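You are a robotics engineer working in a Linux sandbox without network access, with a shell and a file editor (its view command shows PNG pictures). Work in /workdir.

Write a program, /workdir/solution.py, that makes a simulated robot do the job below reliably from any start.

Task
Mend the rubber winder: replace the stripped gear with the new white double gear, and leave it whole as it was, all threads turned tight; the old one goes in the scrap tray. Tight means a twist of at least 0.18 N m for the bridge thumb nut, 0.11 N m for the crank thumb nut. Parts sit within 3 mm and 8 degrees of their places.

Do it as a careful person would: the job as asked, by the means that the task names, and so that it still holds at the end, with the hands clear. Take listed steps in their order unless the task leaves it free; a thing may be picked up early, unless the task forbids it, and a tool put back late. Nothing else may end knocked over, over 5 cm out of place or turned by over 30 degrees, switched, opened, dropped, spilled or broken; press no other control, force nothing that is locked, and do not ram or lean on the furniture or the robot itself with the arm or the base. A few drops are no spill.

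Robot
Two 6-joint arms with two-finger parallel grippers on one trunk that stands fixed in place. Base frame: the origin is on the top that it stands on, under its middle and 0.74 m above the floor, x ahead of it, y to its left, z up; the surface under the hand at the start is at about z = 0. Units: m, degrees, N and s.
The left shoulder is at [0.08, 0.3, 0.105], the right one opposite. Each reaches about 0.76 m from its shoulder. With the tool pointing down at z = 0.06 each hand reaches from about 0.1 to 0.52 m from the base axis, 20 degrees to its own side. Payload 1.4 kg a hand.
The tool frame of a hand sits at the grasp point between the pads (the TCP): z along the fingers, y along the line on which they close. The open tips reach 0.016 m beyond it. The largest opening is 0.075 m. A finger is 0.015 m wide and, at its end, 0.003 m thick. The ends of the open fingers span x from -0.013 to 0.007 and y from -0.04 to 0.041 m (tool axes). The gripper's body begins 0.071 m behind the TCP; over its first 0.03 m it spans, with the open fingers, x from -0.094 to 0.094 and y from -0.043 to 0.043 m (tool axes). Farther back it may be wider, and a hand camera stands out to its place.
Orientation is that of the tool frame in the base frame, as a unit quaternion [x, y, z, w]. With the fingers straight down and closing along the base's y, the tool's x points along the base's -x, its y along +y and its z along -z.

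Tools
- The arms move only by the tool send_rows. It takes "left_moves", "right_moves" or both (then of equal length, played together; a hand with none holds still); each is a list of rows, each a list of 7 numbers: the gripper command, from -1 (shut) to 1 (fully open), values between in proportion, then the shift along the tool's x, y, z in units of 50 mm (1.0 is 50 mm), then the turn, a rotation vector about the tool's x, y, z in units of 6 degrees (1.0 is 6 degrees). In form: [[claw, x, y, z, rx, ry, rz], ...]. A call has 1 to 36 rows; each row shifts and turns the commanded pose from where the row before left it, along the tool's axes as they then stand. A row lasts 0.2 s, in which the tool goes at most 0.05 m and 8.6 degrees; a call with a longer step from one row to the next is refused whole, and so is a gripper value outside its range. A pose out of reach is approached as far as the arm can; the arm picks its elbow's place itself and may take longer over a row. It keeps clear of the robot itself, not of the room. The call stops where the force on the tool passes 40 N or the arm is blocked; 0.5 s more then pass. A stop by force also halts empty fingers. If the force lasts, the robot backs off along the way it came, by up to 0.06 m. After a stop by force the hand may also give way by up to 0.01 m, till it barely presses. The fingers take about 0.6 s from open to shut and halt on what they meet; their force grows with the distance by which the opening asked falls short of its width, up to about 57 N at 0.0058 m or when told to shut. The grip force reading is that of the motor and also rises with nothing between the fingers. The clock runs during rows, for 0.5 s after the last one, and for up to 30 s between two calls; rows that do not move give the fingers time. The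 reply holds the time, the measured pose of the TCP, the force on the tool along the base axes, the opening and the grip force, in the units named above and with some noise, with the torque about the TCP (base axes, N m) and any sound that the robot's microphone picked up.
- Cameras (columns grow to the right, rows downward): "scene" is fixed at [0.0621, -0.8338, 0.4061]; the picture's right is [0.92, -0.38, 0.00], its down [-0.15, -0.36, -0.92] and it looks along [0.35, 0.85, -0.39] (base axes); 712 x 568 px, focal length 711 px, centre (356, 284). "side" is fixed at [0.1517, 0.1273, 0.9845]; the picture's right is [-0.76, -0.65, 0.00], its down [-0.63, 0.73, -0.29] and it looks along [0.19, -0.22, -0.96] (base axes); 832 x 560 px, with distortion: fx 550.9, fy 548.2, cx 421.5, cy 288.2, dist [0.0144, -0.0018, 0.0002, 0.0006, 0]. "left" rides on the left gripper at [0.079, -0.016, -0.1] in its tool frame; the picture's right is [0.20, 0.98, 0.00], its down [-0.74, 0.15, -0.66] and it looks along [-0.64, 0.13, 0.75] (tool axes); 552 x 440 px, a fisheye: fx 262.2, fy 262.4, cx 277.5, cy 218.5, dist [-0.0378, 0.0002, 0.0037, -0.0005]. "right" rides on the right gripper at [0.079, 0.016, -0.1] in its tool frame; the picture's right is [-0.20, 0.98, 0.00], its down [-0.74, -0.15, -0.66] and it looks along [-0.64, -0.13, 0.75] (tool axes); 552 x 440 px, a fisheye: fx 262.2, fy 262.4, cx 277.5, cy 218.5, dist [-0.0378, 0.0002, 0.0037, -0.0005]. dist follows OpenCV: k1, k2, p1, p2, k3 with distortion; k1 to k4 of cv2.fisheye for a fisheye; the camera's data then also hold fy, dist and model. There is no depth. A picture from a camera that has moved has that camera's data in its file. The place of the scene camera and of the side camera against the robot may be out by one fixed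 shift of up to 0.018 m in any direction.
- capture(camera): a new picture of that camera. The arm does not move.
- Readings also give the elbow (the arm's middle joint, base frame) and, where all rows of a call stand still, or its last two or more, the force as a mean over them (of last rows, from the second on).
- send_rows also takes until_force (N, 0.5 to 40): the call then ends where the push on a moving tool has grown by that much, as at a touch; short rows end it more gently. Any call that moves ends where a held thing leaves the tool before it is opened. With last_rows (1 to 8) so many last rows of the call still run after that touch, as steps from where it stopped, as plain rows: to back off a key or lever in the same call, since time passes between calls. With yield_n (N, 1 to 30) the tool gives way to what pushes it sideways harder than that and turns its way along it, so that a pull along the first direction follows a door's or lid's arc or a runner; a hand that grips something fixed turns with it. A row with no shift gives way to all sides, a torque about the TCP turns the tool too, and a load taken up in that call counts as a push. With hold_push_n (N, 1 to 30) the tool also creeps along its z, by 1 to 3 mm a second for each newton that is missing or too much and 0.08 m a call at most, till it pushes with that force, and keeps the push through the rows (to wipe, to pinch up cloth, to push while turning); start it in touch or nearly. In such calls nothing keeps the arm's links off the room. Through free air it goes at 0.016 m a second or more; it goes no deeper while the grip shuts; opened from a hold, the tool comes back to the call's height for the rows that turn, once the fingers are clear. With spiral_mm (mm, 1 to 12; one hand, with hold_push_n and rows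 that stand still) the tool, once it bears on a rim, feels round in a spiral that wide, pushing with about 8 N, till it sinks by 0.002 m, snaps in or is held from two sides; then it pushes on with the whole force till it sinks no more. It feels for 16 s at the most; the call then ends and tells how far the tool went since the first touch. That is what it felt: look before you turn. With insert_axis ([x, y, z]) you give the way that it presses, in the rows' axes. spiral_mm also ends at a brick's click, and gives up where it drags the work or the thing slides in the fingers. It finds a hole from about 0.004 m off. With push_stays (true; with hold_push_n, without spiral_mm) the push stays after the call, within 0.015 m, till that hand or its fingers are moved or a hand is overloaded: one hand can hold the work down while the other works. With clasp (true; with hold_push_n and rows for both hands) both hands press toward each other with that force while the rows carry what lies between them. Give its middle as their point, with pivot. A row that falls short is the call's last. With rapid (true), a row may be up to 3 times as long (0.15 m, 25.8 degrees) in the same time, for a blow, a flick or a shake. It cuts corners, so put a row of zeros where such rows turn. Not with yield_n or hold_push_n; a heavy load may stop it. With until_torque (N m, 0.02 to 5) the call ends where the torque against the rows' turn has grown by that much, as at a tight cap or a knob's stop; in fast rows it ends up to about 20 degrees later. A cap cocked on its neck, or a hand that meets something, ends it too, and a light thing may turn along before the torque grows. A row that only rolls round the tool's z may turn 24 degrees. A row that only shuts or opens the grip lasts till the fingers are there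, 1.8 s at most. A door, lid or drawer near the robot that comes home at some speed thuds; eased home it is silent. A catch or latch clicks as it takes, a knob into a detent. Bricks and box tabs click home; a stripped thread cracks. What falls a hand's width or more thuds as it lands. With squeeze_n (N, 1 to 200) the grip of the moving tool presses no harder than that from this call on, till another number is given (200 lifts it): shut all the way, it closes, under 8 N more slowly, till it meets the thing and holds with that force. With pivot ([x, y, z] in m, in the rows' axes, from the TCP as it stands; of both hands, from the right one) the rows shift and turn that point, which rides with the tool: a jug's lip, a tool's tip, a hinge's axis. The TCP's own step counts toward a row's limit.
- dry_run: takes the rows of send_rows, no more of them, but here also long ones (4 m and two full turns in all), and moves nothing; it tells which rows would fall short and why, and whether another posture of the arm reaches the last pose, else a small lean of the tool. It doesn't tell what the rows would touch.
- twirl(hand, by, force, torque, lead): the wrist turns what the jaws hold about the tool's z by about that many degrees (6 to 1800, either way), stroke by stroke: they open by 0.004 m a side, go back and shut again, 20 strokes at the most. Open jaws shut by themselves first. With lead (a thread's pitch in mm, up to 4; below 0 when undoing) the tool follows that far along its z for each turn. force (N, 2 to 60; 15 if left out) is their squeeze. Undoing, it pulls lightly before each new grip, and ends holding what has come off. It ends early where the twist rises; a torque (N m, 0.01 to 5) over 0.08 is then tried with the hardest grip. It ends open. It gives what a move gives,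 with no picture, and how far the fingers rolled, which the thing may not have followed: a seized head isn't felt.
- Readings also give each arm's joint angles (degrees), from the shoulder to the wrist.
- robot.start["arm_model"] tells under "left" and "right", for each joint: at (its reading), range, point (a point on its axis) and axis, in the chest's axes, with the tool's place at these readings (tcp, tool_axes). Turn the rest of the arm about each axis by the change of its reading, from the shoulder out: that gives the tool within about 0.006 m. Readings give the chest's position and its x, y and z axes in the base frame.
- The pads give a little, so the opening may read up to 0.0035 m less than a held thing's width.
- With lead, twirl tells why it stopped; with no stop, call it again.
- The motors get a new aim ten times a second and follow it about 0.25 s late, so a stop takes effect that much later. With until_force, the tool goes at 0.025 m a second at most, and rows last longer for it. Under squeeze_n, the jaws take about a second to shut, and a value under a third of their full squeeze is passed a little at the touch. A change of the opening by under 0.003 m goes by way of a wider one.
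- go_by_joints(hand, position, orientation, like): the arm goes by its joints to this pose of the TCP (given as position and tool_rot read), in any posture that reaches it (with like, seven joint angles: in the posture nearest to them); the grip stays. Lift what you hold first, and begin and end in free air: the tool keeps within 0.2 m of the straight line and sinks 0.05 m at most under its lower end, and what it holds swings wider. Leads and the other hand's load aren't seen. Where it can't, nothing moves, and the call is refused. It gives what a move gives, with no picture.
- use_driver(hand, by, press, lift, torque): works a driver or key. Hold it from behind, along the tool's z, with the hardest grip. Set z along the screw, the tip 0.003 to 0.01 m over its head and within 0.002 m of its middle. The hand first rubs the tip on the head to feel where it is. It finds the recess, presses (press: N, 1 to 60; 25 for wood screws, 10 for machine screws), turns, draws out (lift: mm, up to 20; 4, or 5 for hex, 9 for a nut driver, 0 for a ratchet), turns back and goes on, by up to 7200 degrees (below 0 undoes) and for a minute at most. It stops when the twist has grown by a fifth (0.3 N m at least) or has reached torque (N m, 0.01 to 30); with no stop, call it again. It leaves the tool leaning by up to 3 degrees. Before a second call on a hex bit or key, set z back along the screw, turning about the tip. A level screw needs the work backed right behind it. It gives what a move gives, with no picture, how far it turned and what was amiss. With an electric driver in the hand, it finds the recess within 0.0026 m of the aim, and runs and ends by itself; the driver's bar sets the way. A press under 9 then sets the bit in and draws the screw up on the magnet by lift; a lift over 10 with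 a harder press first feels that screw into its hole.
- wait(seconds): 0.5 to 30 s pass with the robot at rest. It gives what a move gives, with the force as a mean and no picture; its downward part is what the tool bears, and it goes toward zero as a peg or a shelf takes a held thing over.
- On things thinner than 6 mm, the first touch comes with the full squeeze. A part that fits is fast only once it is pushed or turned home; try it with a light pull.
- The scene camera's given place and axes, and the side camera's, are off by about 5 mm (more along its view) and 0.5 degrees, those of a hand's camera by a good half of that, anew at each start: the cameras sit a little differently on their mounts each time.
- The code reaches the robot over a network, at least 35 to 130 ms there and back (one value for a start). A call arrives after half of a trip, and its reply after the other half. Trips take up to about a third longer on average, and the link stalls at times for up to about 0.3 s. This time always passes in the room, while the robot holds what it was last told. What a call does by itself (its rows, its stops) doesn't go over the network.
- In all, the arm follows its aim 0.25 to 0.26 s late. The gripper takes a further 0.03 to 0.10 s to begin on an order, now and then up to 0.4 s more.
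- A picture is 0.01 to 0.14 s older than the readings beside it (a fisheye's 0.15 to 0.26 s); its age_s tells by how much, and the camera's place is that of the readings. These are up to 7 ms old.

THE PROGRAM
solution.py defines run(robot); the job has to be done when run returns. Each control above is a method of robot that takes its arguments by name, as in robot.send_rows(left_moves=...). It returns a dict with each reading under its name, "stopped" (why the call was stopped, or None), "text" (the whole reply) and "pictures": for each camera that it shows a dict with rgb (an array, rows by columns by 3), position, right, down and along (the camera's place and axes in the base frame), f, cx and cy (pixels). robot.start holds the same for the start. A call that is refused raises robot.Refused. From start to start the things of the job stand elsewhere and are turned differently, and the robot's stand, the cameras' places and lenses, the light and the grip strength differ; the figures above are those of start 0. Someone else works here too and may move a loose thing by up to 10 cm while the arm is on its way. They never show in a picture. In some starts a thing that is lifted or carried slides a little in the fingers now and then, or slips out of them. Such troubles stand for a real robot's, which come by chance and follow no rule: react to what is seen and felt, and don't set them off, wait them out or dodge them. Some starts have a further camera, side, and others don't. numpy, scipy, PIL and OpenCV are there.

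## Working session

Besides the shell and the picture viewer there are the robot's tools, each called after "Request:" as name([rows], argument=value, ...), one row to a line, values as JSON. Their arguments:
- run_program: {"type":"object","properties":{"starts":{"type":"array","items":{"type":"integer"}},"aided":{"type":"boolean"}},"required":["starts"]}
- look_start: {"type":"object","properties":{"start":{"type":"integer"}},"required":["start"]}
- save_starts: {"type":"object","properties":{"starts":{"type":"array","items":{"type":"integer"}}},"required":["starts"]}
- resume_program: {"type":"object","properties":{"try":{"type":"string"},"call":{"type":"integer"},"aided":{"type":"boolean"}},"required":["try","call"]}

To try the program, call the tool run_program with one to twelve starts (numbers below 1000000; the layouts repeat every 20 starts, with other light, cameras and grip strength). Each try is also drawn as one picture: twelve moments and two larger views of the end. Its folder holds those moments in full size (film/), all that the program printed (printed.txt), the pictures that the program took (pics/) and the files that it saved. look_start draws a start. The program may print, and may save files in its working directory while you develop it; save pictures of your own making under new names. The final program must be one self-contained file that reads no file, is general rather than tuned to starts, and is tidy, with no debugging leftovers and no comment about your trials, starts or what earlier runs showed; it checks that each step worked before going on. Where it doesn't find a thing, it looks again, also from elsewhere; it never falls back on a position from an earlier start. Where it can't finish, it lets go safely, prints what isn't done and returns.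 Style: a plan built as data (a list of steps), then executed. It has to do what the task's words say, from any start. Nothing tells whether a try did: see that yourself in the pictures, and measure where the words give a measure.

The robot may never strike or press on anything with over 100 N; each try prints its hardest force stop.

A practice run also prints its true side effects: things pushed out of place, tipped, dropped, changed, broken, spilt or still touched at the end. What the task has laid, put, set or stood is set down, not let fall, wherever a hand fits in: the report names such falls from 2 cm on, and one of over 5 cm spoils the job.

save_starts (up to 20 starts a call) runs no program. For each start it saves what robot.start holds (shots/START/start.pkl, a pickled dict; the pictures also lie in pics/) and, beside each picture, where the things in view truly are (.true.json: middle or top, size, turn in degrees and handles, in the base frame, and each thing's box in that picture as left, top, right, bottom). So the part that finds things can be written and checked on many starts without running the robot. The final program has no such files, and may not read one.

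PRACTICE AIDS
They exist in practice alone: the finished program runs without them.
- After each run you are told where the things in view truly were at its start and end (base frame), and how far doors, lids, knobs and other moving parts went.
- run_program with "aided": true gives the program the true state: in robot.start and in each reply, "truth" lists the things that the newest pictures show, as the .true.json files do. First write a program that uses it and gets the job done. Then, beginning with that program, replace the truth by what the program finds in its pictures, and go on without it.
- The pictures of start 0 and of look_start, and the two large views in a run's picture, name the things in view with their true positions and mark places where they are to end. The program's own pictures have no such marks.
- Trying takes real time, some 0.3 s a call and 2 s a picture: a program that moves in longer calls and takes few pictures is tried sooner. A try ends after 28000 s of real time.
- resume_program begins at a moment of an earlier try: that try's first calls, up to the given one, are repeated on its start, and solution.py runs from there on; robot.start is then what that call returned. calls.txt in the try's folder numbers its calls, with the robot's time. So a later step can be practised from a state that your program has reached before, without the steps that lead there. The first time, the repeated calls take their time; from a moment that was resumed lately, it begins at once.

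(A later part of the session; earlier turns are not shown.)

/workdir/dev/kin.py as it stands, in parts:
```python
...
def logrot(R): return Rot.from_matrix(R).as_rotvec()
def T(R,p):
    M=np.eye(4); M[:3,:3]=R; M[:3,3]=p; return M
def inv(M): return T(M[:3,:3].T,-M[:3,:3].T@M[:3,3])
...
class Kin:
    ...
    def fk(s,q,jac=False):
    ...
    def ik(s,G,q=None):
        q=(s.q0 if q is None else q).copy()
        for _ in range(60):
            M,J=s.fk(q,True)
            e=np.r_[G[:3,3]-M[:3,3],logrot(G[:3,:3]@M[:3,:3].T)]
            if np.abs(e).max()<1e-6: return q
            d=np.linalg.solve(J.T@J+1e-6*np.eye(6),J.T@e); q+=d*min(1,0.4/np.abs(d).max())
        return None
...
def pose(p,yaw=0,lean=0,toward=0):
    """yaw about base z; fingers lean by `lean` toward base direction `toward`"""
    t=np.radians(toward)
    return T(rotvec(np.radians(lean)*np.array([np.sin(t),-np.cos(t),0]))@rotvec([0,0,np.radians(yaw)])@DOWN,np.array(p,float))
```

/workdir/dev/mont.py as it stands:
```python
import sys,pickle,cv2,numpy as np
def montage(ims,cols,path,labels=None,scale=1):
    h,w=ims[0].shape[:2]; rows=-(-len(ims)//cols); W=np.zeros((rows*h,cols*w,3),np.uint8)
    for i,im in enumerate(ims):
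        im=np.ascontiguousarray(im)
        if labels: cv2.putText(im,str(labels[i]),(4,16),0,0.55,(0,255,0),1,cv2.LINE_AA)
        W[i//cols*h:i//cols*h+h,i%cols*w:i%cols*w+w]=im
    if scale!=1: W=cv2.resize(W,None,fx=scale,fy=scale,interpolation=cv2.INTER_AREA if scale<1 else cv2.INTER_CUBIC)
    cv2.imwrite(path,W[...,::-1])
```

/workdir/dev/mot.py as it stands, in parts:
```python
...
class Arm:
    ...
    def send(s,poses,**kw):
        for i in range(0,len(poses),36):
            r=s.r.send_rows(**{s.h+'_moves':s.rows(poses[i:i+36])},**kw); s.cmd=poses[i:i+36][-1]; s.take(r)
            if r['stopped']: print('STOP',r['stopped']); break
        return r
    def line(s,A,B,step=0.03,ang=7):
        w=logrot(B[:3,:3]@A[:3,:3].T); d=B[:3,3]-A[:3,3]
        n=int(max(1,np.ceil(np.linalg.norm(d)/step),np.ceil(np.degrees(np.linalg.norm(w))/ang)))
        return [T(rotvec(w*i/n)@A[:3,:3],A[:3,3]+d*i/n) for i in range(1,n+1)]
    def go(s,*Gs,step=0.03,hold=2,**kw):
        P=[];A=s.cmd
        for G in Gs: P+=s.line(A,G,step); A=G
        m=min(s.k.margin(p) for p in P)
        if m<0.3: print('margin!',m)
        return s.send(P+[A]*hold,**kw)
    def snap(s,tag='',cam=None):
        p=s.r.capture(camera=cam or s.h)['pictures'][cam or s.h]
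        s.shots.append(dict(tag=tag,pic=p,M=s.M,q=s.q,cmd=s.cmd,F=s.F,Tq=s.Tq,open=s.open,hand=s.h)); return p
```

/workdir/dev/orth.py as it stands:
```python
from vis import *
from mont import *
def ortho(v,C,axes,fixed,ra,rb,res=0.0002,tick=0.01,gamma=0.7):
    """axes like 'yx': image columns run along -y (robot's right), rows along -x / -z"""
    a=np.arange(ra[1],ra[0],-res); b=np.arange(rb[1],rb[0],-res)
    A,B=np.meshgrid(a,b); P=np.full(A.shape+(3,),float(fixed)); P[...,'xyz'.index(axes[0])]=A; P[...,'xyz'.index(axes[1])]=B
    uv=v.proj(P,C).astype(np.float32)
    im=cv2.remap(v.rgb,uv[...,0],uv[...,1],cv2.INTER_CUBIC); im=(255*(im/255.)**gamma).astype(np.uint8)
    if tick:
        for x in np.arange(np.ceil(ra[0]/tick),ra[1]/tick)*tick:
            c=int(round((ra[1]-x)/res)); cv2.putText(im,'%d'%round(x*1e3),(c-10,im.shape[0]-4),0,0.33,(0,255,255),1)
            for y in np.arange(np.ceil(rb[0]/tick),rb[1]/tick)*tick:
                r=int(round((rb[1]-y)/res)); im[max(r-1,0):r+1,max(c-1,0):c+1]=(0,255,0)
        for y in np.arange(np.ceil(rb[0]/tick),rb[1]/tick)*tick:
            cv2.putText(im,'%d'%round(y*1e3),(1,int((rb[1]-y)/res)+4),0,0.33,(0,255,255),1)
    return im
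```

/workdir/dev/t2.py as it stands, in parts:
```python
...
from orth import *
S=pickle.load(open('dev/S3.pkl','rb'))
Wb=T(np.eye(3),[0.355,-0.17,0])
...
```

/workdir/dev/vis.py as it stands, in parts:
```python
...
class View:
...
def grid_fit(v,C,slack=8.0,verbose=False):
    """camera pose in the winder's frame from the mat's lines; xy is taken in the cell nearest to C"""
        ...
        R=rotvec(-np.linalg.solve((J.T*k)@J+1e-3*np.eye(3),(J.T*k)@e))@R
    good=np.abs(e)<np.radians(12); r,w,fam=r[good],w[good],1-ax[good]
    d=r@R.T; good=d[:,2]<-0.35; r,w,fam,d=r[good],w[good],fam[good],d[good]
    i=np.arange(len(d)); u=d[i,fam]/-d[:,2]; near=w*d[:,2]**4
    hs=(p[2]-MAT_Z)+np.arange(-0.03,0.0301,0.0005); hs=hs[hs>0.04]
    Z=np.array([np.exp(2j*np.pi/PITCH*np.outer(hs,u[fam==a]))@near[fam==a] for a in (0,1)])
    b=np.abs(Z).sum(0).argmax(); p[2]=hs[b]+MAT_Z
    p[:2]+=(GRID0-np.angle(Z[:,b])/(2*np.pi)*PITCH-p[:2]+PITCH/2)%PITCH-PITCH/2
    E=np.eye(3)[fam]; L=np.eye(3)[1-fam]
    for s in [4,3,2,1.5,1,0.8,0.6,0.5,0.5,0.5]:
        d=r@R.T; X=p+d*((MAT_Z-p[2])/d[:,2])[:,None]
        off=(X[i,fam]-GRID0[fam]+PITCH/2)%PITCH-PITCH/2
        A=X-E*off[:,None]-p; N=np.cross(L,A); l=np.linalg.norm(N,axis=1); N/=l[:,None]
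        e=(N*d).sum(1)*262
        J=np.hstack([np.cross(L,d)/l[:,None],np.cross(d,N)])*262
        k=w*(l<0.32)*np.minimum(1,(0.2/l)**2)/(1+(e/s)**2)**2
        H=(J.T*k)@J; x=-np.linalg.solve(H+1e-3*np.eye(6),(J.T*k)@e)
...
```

View /workdir/pics/m1.png

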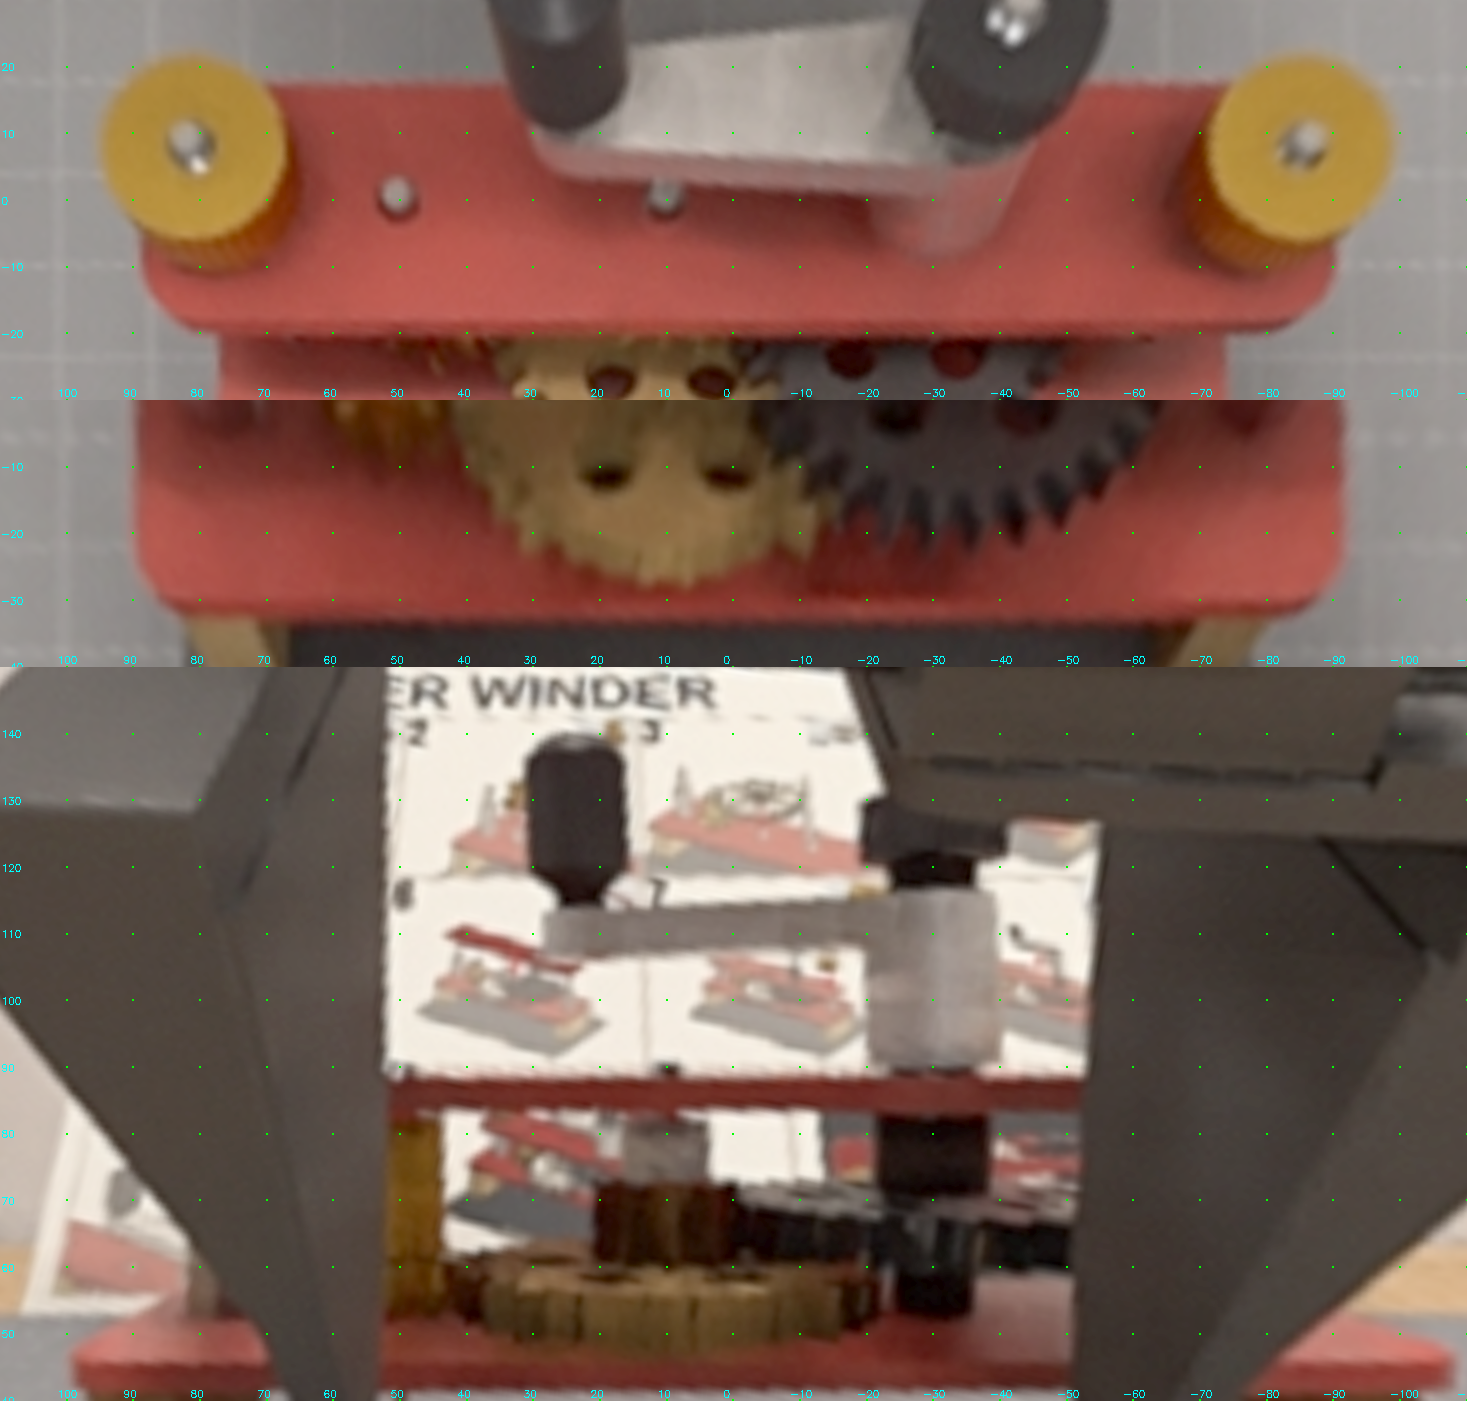

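```bash
cd /workdir; cat > solution.py <<'E'
import sys; sys.path.insert(0,'/workdir/dev')
from mot import *
def run(robot):
    a=Arm(robot,'right')
    a.go(pose([0.39,-0.37,0.12],0,0,0),pose([0.36,-0.37,0.07],0,0,0))
    q=a.k.ik(a.cmd); q0=q.copy()
    st=np.radians([0.1,0.1,0.1,0.2,0.2,0.3])
    for sg,n in ((1,12),(-1,24),(1,24)):
        for i in range(n):
            q=q+sg*st; G=a.k.fk(q); a.send([G,G,G]); a.snap('f'); a.shots[-1]['qc']=q.copy()
    for c in (0.5,0,-0.5,-0.8,-1,-0.5,0,1):
        a.claw=c; a.send([a.cmd]*3); a.snap('claw'); print(c,a.open,a.last['right_grip_force'])
    pickle.dump(a.shots,open('shots.pkl','wb'))
    b=Arm(robot,'left')
    b.go(pose([0.36,0.25,0.16],0,15,0),pose([0.25,0.12,0.14],-80,25,-80))
    a.go(pose([0.33,-0.35,0.19],0,12,0),pose([0.25,-0.1,0.19],0,12,40),pose([0.25,0.0,0.12],0,0,0)); b.snap()
    a.go(pose([0.25,0.0,0.12],50,0,0)); b.snap()
    a.go(pose([0.25,0.0,0.12],90,0,0)); b.snap()
    a.claw=-1; a.go(pose([0.25,0.0,0.12],90,0,0)); b.snap()
    a.go(pose([0.25,0.0,0.12],0,0,0)); b.snap()
    pickle.dump(b.shots,open('left.pkl','wb'))
E
```

```text
(no output)
```

Request:
run_program(starts=[0])

```text
start 0: the program ran to its end; ended at 107 s after 148 calls; force stops 0; side effects: none; picture: runs/004_start0/film.png
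truly, at the start (base frame, m): pinion middle [0.355, -0.12, 0.068], turned -90.0 degrees; white double gear middle [0.273, -0.405, 0.019], turned 171.0 degrees; drive gear middle [0.355, -0.2, 0.082], turned -90.0 degrees; gear bridge middle [0.355, -0.171, 0.086], turned -90.0 degrees; crank middle [0.355, -0.174, 0.115], turned -90.0 degrees; bridge thumb nut middle [0.355, -0.094, 0.096], turned -90.0 degrees; bridge thumb nut middle [0.355, -0.248, 0.096], turned -90.0 degrees; crank thumb nut middle [0.355, -0.2, 0.123], turned -90.0 degrees; stripped gear middle [0.355, -0.16, 0.063], turned -90.0 degrees; scrap tray top [0.325, 0.16, 0.013], turned -90.0 degrees; winder frame middle [0.355, -0.17, 0.071], turned -90.0 degrees; winder board middle [0.395, -0.17, 0.014], turned -90.0 degrees; scrap tray middle [0.325, 0.16, 0.022], turned -90.0 degrees; winder leaflet middle [0.685, -0.17, 0.133], turned -90.0 degrees; ring weight middle [0.335, -0.71, 0.01], turned -90.0 degrees; ring weight middle [0.27, -0.71, 0.01], turned -90.0 degrees
truly, at the end (base frame, m): pinion middle [0.355, -0.12, 0.068], turned -90.0 degrees; white double gear middle [0.273, -0.405, 0.019], turned 171.0 degrees; drive gear middle [0.355, -0.2, 0.082], turned -90.0 degrees; gear bridge middle [0.355, -0.171, 0.086], turned -90.0 degrees; crank middle [0.355, -0.174, 0.115], turned -90.0 degrees; bridge thumb nut middle [0.355, -0.094, 0.096], turned -90.0 degrees; bridge thumb nut middle [0.355, -0.248, 0.096], turned -90.0 degrees; crank thumb nut middle [0.355, -0.2, 0.123], turned -90.0 degrees; stripped gear middle [0.355, -0.16, 0.063], turned -90.0 degrees; scrap tray top [0.325, 0.16, 0.013], turned -90.0 degrees; scrap tray middle [0.325, 0.16, 0.022], turned -90.0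 degrees; winder frame middle [0.355, -0.17, 0.071], turned -90.0 degrees; winder board middle [0.395, -0.17, 0.014], turned -90.0 degrees
0.5 0.056 0.0
0 0.0381 0.1
-0.5 0.0191 0.1
-0.8 0.0079 0.1
-1 0.0 44.4
-0.5 0.019 0.1
0 0.037 0.1
1 0.075 0.0
```

```bash
cd /workdir; cat > dev/plot.py <<'E'
import numpy as np, cv2
COL=[(255,0,0),(0,140,0),(0,0,255),(200,120,0),(160,0,200),(0,160,160),(0,0,0)]
def plot(series,w=420,h=280,title='',dots=True):
    im=np.full((h,w,3),255,np.uint8)
    xs=np.concatenate([np.asarray(s[0],float) for s in series]); ys=np.concatenate([np.asarray(s[1],float) for s in series])
    x0,x1,y0,y1=xs.min(),xs.max()+1e-9,ys.min(),ys.max()+1e-9
    fx=lambda x:(45+(x-x0)/(x1-x0)*(w-55)); fy=lambda y:(h-20-(y-y0)/(y1-y0)*(h-40))
    def ticks(a,b):
        s=10**np.floor(np.log10((b-a)/3)); s*=1 if (b-a)/s<8 else 2 if (b-a)/s<15 else 5
        return np.arange(np.ceil(a/s),b/s)*s
    for t in ticks(x0,x1): cv2.line(im,(int(fx(t)),20),(int(fx(t)),h-20),(225,225,225)); cv2.putText(im,'%g'%round(t,6),(int(fx(t))-10,h-5),0,0.35,(0,0,0))
    for t in ticks(y0,y1): cv2.line(im,(45,int(fy(t))),(w-10,int(fy(t))),(225,225,225)); cv2.putText(im,'%g'%round(t,6),(2,int(fy(t))+4),0,0.35,(0,0,0))
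    for s,c in zip(series,COL*5):
        P=np.stack([fx(np.asarray(s[0],float)),fy(np.asarray(s[1],float))],1).astype(np.int32)
        if len(s)<3: cv2.polylines(im,[P],False,c,1,cv2.LINE_AA)
        if dots:
            for p in P: cv2.circle(im,tuple(int(x) for x in p),2,c,-1)
    cv2.putText(im,title,(50,14),0,0.45,(0,0,0))
    return im
E
cat > dev/t3.py <<'E'
import sys; sys.path.insert(0,'dev')
from orth import *
from plot import *
np.set_printoptions(precision=2,suppress=True,linewidth=200)
S=[s for s in pickle.load(open('runs/004_start0/shots.pkl','rb')) if s['tag']=='f']
k=Kin(pickle.load(open('shots/0/start.pkl','rb')),'right')
Wb=T(np.eye(3),[0.355,-0.17,0])
X=np.mean([inv(s['M'])@View(s['pic']).read for s in S],0); X[:3,:3]=Rot.from_matrix(X[:3,:3]).as_matrix(); print(X*1e3)
QC=[];QR=[];QT=[];TAU=[];E=[]
for s in S:
    v=View(s['pic']); C0=inv(Wb)@v.read; C1=C0.copy(); C1[0,3]-=0.009
    C,info=grid_fit(v,C1)
    QC.append(s['qc']); QR.append(k.ik(v.read@inv(X))); QT.append(k.ik(Wb@C@inv(X)))
    E.append(((Wb@C@inv(X))[:3,3]-s['M'][:3,3])*1e3)
    TAU.append(k.fk(s['q'],True)[1].T@np.r_[s['F'],s['Tq']])
QC,QR,QT=[np.degrees(np.array(a)) for a in (QC,QR,QT)]; TAU=np.array(TAU); E=np.array(E)
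print((QT-QR).mean(0))
ims=[plot([(QC[:,j]-QC[0,j],QR[:,j]-QC[0,j]),(QC[:,j]-QC[0,j],QT[:,j]-QC[0,j]-(QT-QR).mean(0)[j])],title='j%d cmd vs read(red) true(green)'%j) for j in range(6)]
ims+=[plot([(QC[:,j]-QR[:,j],TAU[:,j])],title='j%d err vs tau'%j) for j in range(6)]
ims+=[plot([(np.arange(len(E)),E[:,j]-E[:,j].mean()) for j in range(3)],title='true-read mm')]
montage(ims,4,'pics/m1.png')
L=pickle.load(open('runs/004_start0/left.pkl','rb'))
montage([s['pic']['rgb'][::-1,::-1][100:330,160:390].copy() for s in L],5,'pics/m2.png',scale=1.6)
E
python3 dev/t3.py
```

```text
[[-202.08 -738.32 -643.47   78.55]
 [ 979.37 -152.89 -132.15   16.19]
 [  -0.81 -656.9   753.98 -100.67]
 [   0.      0.      0.   1000.  ]]
[-2.49 -2.99  3.49 -3.76 -0.8  -2.14]
```

View /workdir/pics/m1.png

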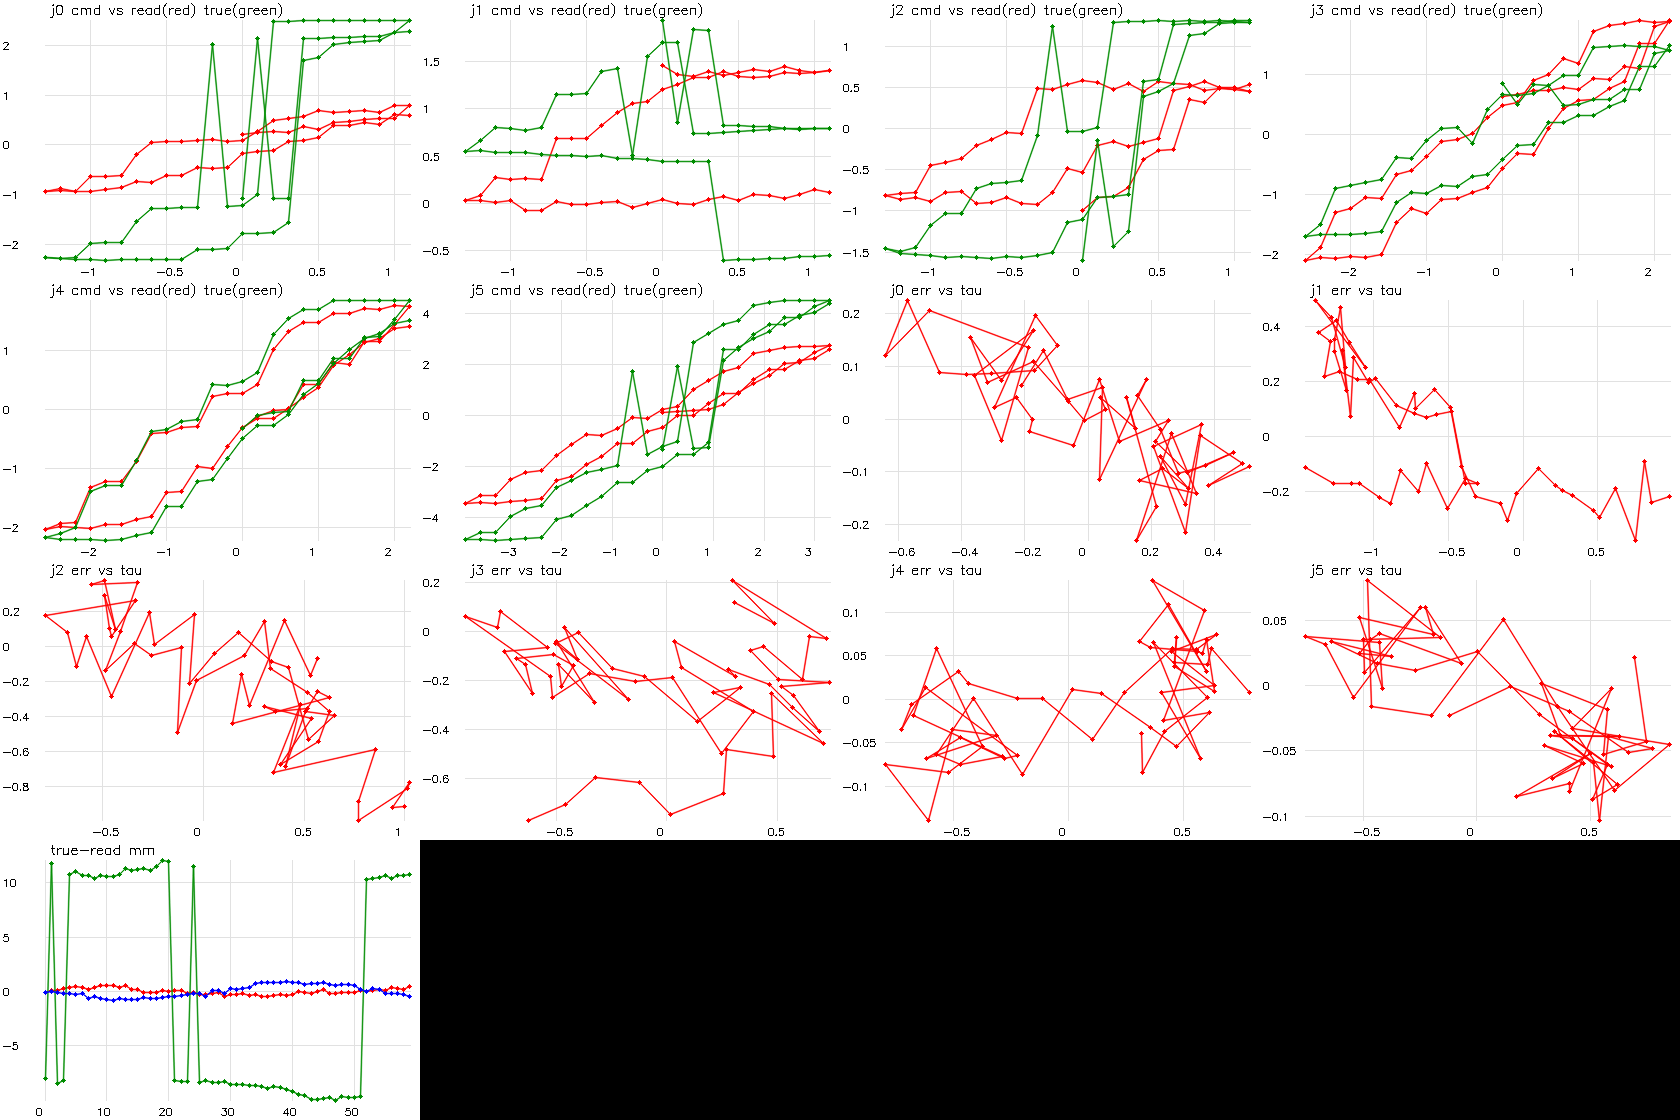

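View /workdir/pics/m2.png

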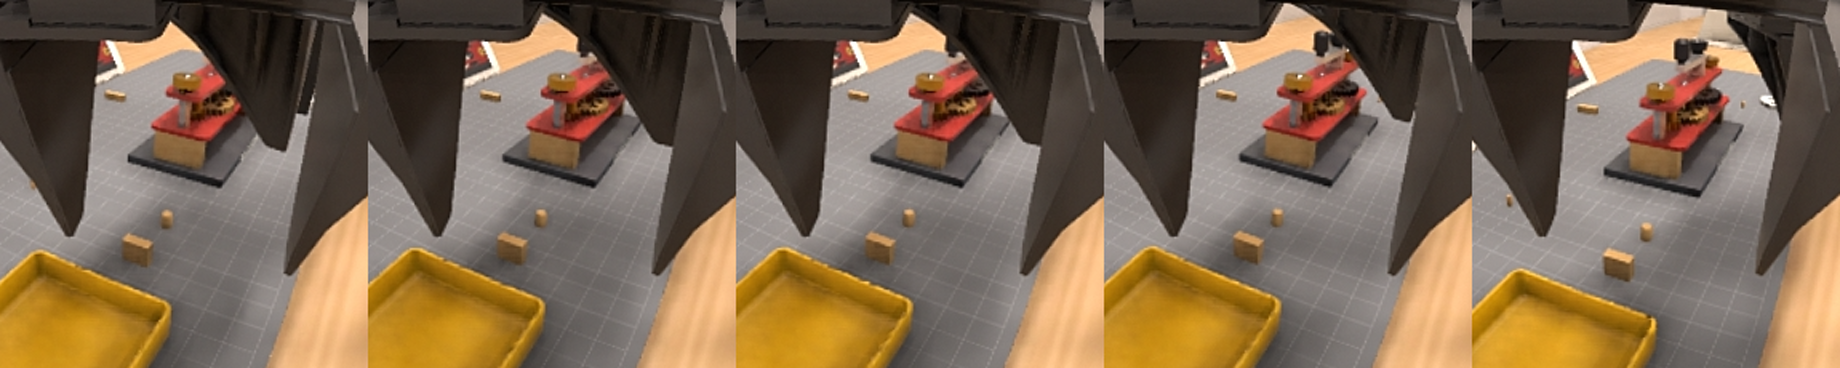

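```bash
cd /workdir; sed -i 's/C1\[0,3\]-=0.009/C1[0,3]-=0.009; C1[1,3]-=0.007/; s/^ims+=\[plot(\[(QC\[:,j\]-QR\[:,j\],TAU.*$//' dev/t3.py; cat >> dev/t3.py <<'E'
print(E.mean(0))
E
python3 dev/t3.py
```

```text
[[-202.08 -738.32 -643.47   78.55]
 [ 979.37 -152.89 -132.15   16.19]
 [  -0.81 -656.9   753.98 -100.67]
 [   0.      0.      0.   1000.  ]]
[-3.96 -2.56  2.92 -3.64 -0.82 -3.61]
[ -2.83 -21.55  -0.42]
```

View /workdir/pics/m1.png

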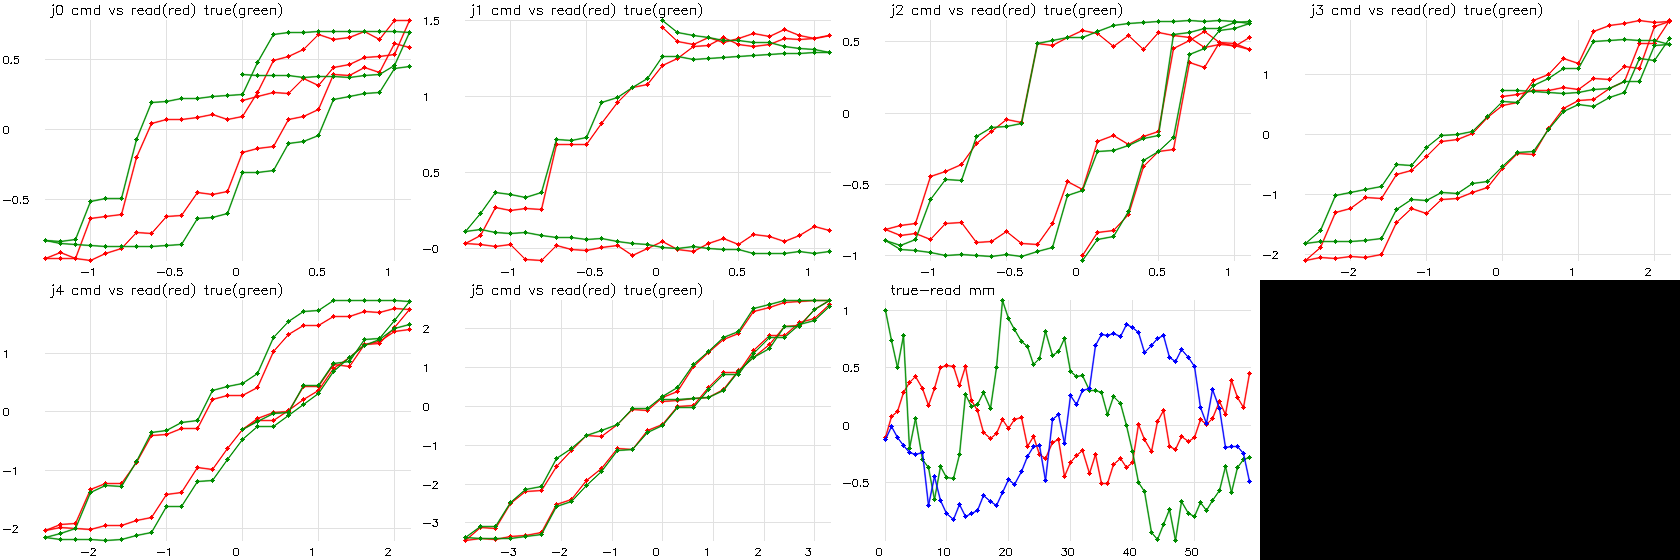

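```bash
cd /workdir; cat > solution.py <<'E'
import sys; sys.path.insert(0,'/workdir/dev')
from mot import *
import time
def run(robot):
    t0=time.time()
    a=Arm(robot,'right')
    a.go(pose([0.39,-0.42,0.12],0,0,0),pose([0.34,-0.42,0.08],0,0,0))
    q0=a.k.ik(a.cmd); log=[]
    def rec(tag,q): log.append((tag,q.copy(),a.q.copy(),a.M.copy()))
    def path(qs):
        P=[a.k.fk(q) for q in qs]; a.send(P)
    up=a.k.ik(pose([0.34,-0.42,0.10],0,0,0))-q0
    dl=np.radians([1.5,-3,-2,2.5,-1.5,2])
    rng=np.random.default_rng(0)
    for i in range(16):
        q=q0+np.radians(0.07*i)*np.array([1,1,1,1,1,1])
        path([q+dl*0.5,q+dl,q+dl,q+dl*0.75,q+dl*0.5,q+dl*0.25,q,q]); rec('ramp',q)
    A=np.radians([0.8,1.8,1.2,1.1,1.1,1.0])
    for i in range(16):
        q=q0+np.radians(0.07*i)*np.array([1,1,1,1,1,1])
        qs=[]
        for j,f in enumerate([1,0.9,0.8,0.7,0.6,0.5,0.4,0.3]): qs+=[q+A*f*(-1)**j*np.array([1,1,-1,1,-1,1])]*2
        path(qs+[q,q]); rec('dith2',q)
    for i in range(16):
        q=q0+np.radians(0.07*i)*np.array([1,1,1,1,1,1])
        qs=[]
        for j,f in enumerate(np.linspace(1.6,0.3,14)): qs+=[q+A*f*(-1)**j*np.array([1,1,-1,1,-1,1])]
        path(qs+[q,q]); rec('dith1',q)
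    pickle.dump(log,open('log.pkl','wb')); print(t0,time.time())
E
python3 - <<'E'
import sys; sys.path.insert(0,'dev')
src=open('dev/vis.py').read().replace("    E=np.eye(3)[fam]; L=","    print('coarse',(p-C[:3,3])*1e3,np.abs(Z[:,b]),np.degrees(logrot(R@C[:3,:3].T)))\n    E=np.eye(3)[fam]; L=")
exec(src)
import pickle
np.set_printoptions(precision=2,suppress=True,linewidth=200)
S=pickle.load(open('dev/S3.pkl','rb'))
for s in S[:5]:
    v=View(s['pic']); C0=inv(T(np.eye(3),[0.355,-0.17,0]))@v.read
    C,info=grid_fit(v,C0); print((C[:3,3]-C0[:3,3])*1e3,np.degrees(logrot(C[:3,:3]@C0[:3,:3].T)))
E
```

```text
coarse [-3.57  3.74  0.  ] [441.45 255.59] [-2.95 -2.15 -0.57]
[ -8.33 -17.07  -2.38] [ 0.82 -3.3  -0.22]
coarse [-5.57 -4.74 -0.5 ] [487.32 312.15] [-0.4  -2.3  -0.44]
[ -9.52 -13.97  -2.54] [ 1.06 -3.14 -0.32]
coarse [-4.19 -1.3  -0.5 ] [417.2  308.88] [-1.42 -2.08 -0.6 ]
[ -8.46 -15.53  -2.53] [ 0.94 -3.13 -0.46]
coarse [-4.98 -7.11 -0.5 ] [777.16 556.57] [-0.14 -1.84 -0.19]
[ -9.46 -14.8   -2.19] [ 1.38 -2.9  -0.33]
coarse [-8.39  9.04  1.5 ] [398.5  266.21] [ 0.86 -1.58 -0.22]
[-9.77  5.87 -0.17] [ 1.75 -2.34 -0.1 ]
```

Request:
run_program(starts=[1,2,3])

```text
start 1: the program ran to its end; ended at 165 s after 49 calls; force stops 0; side effects: none; picture: runs/005_start1/film.png
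truly, at the start (base frame, m): pinion middle [0.355, -0.02, 0.068], turned -90.0 degrees; white double gear middle [0.328, -0.324, 0.019], turned -54.0 degrees; drive gear middle [0.355, -0.1, 0.082], turned -90.0 degrees; gear bridge middle [0.355, -0.071, 0.086], turned -90.0 degrees; crank middle [0.355, -0.074, 0.115], turned -90.0 degrees; bridge thumb nut middle [0.355, 0.006, 0.096], turned -90.0 degrees; bridge thumb nut middle [0.355, -0.148, 0.096], turned -90.0 degrees; crank thumb nut middle [0.355, -0.1, 0.123], turned -90.0 degrees; stripped gear middle [0.355, -0.06, 0.063], turned -90.0 degrees; scrap tray top [0.325, 0.26, 0.013], turned -90.0 degrees; scrap tray middle [0.325, 0.26, 0.022], turned -90.0 degrees; winder frame middle [0.355, -0.07, 0.071], turned -90.0 degrees; winder board middle [0.395, -0.07, 0.014], turned -90.0 degrees; ring weight middle [0.335, -0.61, 0.01], turned -90.0 degrees; ring weight middle [0.27, -0.61, 0.01], turned -90.0 degrees; winder leaflet middle [0.685, -0.07, 0.133], turned -90.0 degrees
truly, at the end (base frame, m): pinion middle [0.355, -0.02, 0.068], turned -90.0 degrees; white double gear middle [0.328, -0.324, 0.019], turned -54.0 degrees; drive gear middle [0.355, -0.1, 0.082], turned -90.0 degrees; gear bridge middle [0.355, -0.071, 0.086], turned -90.0 degrees; crank middle [0.355, -0.074, 0.115], turned -90.0 degrees; bridge thumb nut middle [0.355, 0.006, 0.096], turned -90.0 degrees; bridge thumb nut middle [0.355, -0.148, 0.096], turned -90.0 degrees; crank thumb nut middle [0.355, -0.1, 0.123], turned -90.0 degrees; stripped gear middle [0.355, -0.06, 0.063], turned -90.0 degrees; scrap tray top [0.325, 0.26, 0.013], turned -90.0 degrees; scrap tray middle [0.325, 0.26, 0.022], turned -90.0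 degrees; ring weight middle [0.335, -0.61, 0.01], turned -90.0 degrees; ring weight middle [0.27, -0.61, 0.01], turned -90.0 degrees; ring weight middle [0.335, -0.675, 0.01], turned -90.0 degrees; bare wing panel middle [0.139, -0.595, 0.014], turned 90.0 degrees; ring weight middle [0.27, -0.675, 0.01], turned -90.0 degrees
1797867798.6060302 1797867975.9012513

start 2: the program ran to its end; ended at 165 s after 49 calls; force stops 0; side effects: none; picture: runs/005_start2/film.png
truly, at the start (base frame, m): pinion middle [0.305, -0.12, 0.068], turned -90.0 degrees; white double gear middle [0.303, -0.381, 0.019], turned -56.0 degrees; drive gear middle [0.305, -0.2, 0.082], turned -90.0 degrees; gear bridge middle [0.305, -0.171, 0.086], turned -90.0 degrees; crank middle [0.305, -0.174, 0.115], turned -90.0 degrees; bridge thumb nut middle [0.305, -0.094, 0.096], turned -90.0 degrees; bridge thumb nut middle [0.305, -0.248, 0.096], turned -90.0 degrees; crank thumb nut middle [0.305, -0.2, 0.123], turned -90.0 degrees; stripped gear middle [0.305, -0.16, 0.063], turned -90.0 degrees; scrap tray top [0.275, 0.16, 0.013], turned -90.0 degrees; winder board middle [0.345, -0.17, 0.014], turned -90.0 degrees; winder frame middle [0.305, -0.17, 0.071], turned -90.0 degrees; scrap tray middle [0.275, 0.16, 0.022], turned -90.0 degrees; winder leaflet middle [0.635, -0.17, 0.133], turned -90.0 degrees; ring weight middle [0.285, -0.71, 0.01], turned -90.0 degrees
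truly, at the end (base frame, m): pinion middle [0.305, -0.12, 0.068], turned -90.0 degrees; white double gear middle [0.303, -0.381, 0.019], turned -56.0 degrees; drive gear middle [0.305, -0.2, 0.082], turned -90.0 degrees; gear bridge middle [0.305, -0.171, 0.086], turned -90.0 degrees; crank middle [0.305, -0.174, 0.115], turned -90.0 degrees; bridge thumb nut middle [0.305, -0.094, 0.096], turned -90.0 degrees; bridge thumb nut middle [0.305, -0.248, 0.096], turned -90.0 degrees; crank thumb nut middle [0.305, -0.2, 0.123], turned -90.0 degrees; stripped gear middle [0.305, -0.16, 0.063], turned -90.0 degrees; scrap tray top [0.275, 0.16, 0.013], turned -90.0 degrees; scrap tray middle [0.275, 0.16, 0.022], turned -90.0 degrees; winder frame middle [0.305, -0.17, 0.071], turned -90.0 degrees; winder board middle [0.345, -0.17, 0.014], turned -90.0 degrees; ring weight middle [0.285, -0.71, 0.01], turned -90.0 degrees; ring weight middle [0.22, -0.71, 0.01], turned -90.0 degrees; ring weight middle [0.285, -0.775, 0.01], turned -90.0 degrees
1797867798.4649503 1797867978.0701764

start 3: the program ran to its end; ended at 165 s after 49 calls; force stops 0; side effects: none; picture: runs/005_start3/film.png
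truly, at the start (base frame, m): pinion middle [0.355, -0.12, 0.068], turned -90.0 degrees; white double gear middle [0.228, -0.278, 0.019], turned 159.0 degrees; drive gear middle [0.355, -0.2, 0.082], turned -90.0 degrees; gear bridge middle [0.355, -0.171, 0.086], turned -90.0 degrees; crank middle [0.355, -0.174, 0.115], turned -90.0 degrees; bridge thumb nut middle [0.355, -0.094, 0.096], turned -90.0 degrees; bridge thumb nut middle [0.355, -0.248, 0.096], turned -90.0 degrees; crank thumb nut middle [0.355, -0.2, 0.123], turned -90.0 degrees; stripped gear middle [0.355, -0.16, 0.063], turned -90.0 degrees; scrap tray top [0.325, 0.16, 0.013], turned -90.0 degrees; winder frame middle [0.355, -0.17, 0.071], turned -90.0 degrees; winder board middle [0.395, -0.17, 0.014], turned -90.0 degrees; scrap tray middle [0.325, 0.16, 0.022], turned -90.0 degrees; winder leaflet middle [0.685, -0.17, 0.133], turned -90.0 degrees; ring weight middle [0.335, -0.71, 0.01], turned -90.0 degrees
truly, at the end (base frame, m): pinion middle [0.355, -0.12, 0.068], turned -90.0 degrees; white double gear middle [0.228, -0.278, 0.019], turned 159.0 degrees; drive gear middle [0.355, -0.2, 0.082], turned -90.0 degrees; gear bridge middle [0.355, -0.171, 0.086], turned -90.0 degrees; crank middle [0.355, -0.174, 0.115], turned -90.0 degrees; bridge thumb nut middle [0.355, -0.094, 0.096], turned -90.0 degrees; bridge thumb nut middle [0.355, -0.248, 0.096], turned -90.0 degrees; crank thumb nut middle [0.355, -0.2, 0.123], turned -90.0 degrees; stripped gear middle [0.355, -0.16, 0.063], turned -90.0 degrees; scrap tray top [0.325, 0.16, 0.013], turned -90.0 degrees; scrap tray middle [0.325, 0.16, 0.022], turned -90.0 degrees; winder frame middle [0.355, -0.17, 0.071], turned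 -90.0 degrees; winder board middle [0.395, -0.17, 0.014], turned -90.0 degrees; ring weight middle [0.335, -0.71, 0.01], turned -90.0 degrees; ring weight middle [0.27, -0.71, 0.01], turned -90.0 degrees; bare wing panel middle [0.139, -0.695, 0.014], turned 90.0 degrees
1797867798.646713 1797867979.8533912
```

```bash
cd /workdir; cat > dev/t4.py <<'E'
import sys; sys.path.insert(0,'dev')
from orth import *
from plot import *
np.set_printoptions(precision=2,suppress=True,linewidth=200)
for st in (1,2,3):
    L=pickle.load(open(f'runs/005_start{st}/log.pkl','rb')); k=Kin(pickle.load(open(f'shots/{st}/start.pkl','rb')),'right')
    for tag in ('ramp','dith2','dith1'):
        l=[x for x in L if x[0]==tag]
        e=np.degrees(np.array([x[2]-x[1] for x in l])); p=np.array([x[3][:3,3]-k.fk(x[1])[:3,3] for x in l])*1e3
        print(st,tag,'mean',e.mean(0),'sd',e.std(0),'pos mean',p.mean(0),'sd',p.std(0),'diff sd',np.diff(p,axis=0).std(0))
E
python3 dev/t4.py
```

```text
1 ramp mean [ 0.27 -0.91 -0.62  0.5  -0.69  0.44] sd [0.08 0.14 0.18 0.13 0.12 0.14] pos mean [2.48 3.13 6.93] sd [0.49 0.31 0.51] diff sd [0.61 0.41 0.62]
1 dith2 mean [ 0.1   0.27 -0.02 -0.04 -0.01  0.08] sd [0.09 0.16 0.19 0.1  0.06 0.12] pos mean [ 0.38  0.55 -1.28] sd [0.81 0.44 0.5 ] diff sd [0.66 0.63 0.78]
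1 dith1 mean [ 0.35  0.81 -0.5  -0.07 -0.07  0.39] sd [0.06 0.16 0.2  0.08 0.08 0.09] pos mean [ 2.97  1.4  -2.36] sd [0.89 0.36 0.33] diff sd [0.38 0.31 0.45]
2 ramp mean [ 0.29 -0.97 -0.72  0.52 -0.55  0.39] sd [0.16 0.16 0.19 0.17 0.13 0.14] pos mean [2.74 2.65 7.54] sd [0.53 0.64 0.35] diff sd [0.72 0.93 0.49]
2 dith2 mean [ 0.18  0.38 -0.24  0.12  0.11  0.17] sd [0.09 0.2  0.25 0.1  0.06 0.16] pos mean [ 0.61  0.53 -0.9 ] sd [1.02 0.43 0.46] diff sd [1.11 0.73 0.68]
2 dith1 mean [ 0.3   0.98 -0.83  0.24  0.01  0.35] sd [0.1  0.22 0.34 0.17 0.12 0.15] pos mean [ 3.16  0.87 -1.72] sd [1.12 0.35 0.63] diff sd [0.71 0.39 0.63]
3 ramp mean [ 0.39 -0.99 -0.52  0.53 -0.53  0.55] sd [0.12 0.14 0.15 0.15 0.14 0.11] pos mean [1.99 3.48 6.93] sd [0.39 0.46 0.32] diff sd [0.69 0.76 0.36]
3 dith2 mean [ 0.11  0.26  0.09 -0.09  0.05  0.14] sd [0.06 0.19 0.22 0.08 0.06 0.09] pos mean [-0.08  0.58 -1.6 ] sd [0.67 0.37 0.37] diff sd [0.58 0.55 0.54]
3 dith1 mean [ 0.29  0.74 -0.42  0.   -0.01  0.36] sd [0.07 0.11 0.16 0.09 0.07 0.08] pos mean [ 2.09  1.2  -2.15] sd [0.77 0.3  0.4 ] diff sd [0.57 0.31 0.37]
```

```bash
cd /workdir; cat > dev/t5.py <<'E'
import sys; sys.path.insert(0,'dev')
from orth import *
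S=[s for s in pickle.load(open('runs/004_start0/shots.pkl','rb')) if s['tag']=='claw']
def z(im,x,y,w,h,k,g=0.55):
    im=(255*(im[y:y+h,x:x+w]/255.)**g).astype(np.uint8)
    return cv2.resize(im,(500,400),interpolation=cv2.INTER_CUBIC)
ims=[z(S[i]['pic']['rgb'][::-1,::-1],175,130,200,160,2.5) for i in (7,2,4)]
for st,box in ((0,(400,210,200,160)),(3,(430,200,200,160)),(1,(0,250,250,200))):
    ims.append(z(cv2.imread(f'shots/{st}/pics/000_scene.png')[...,::-1],*box,2))
montage(ims,3,'pics/m1.png')
E
python3 dev/t5.py
```

```text
(no output)
```

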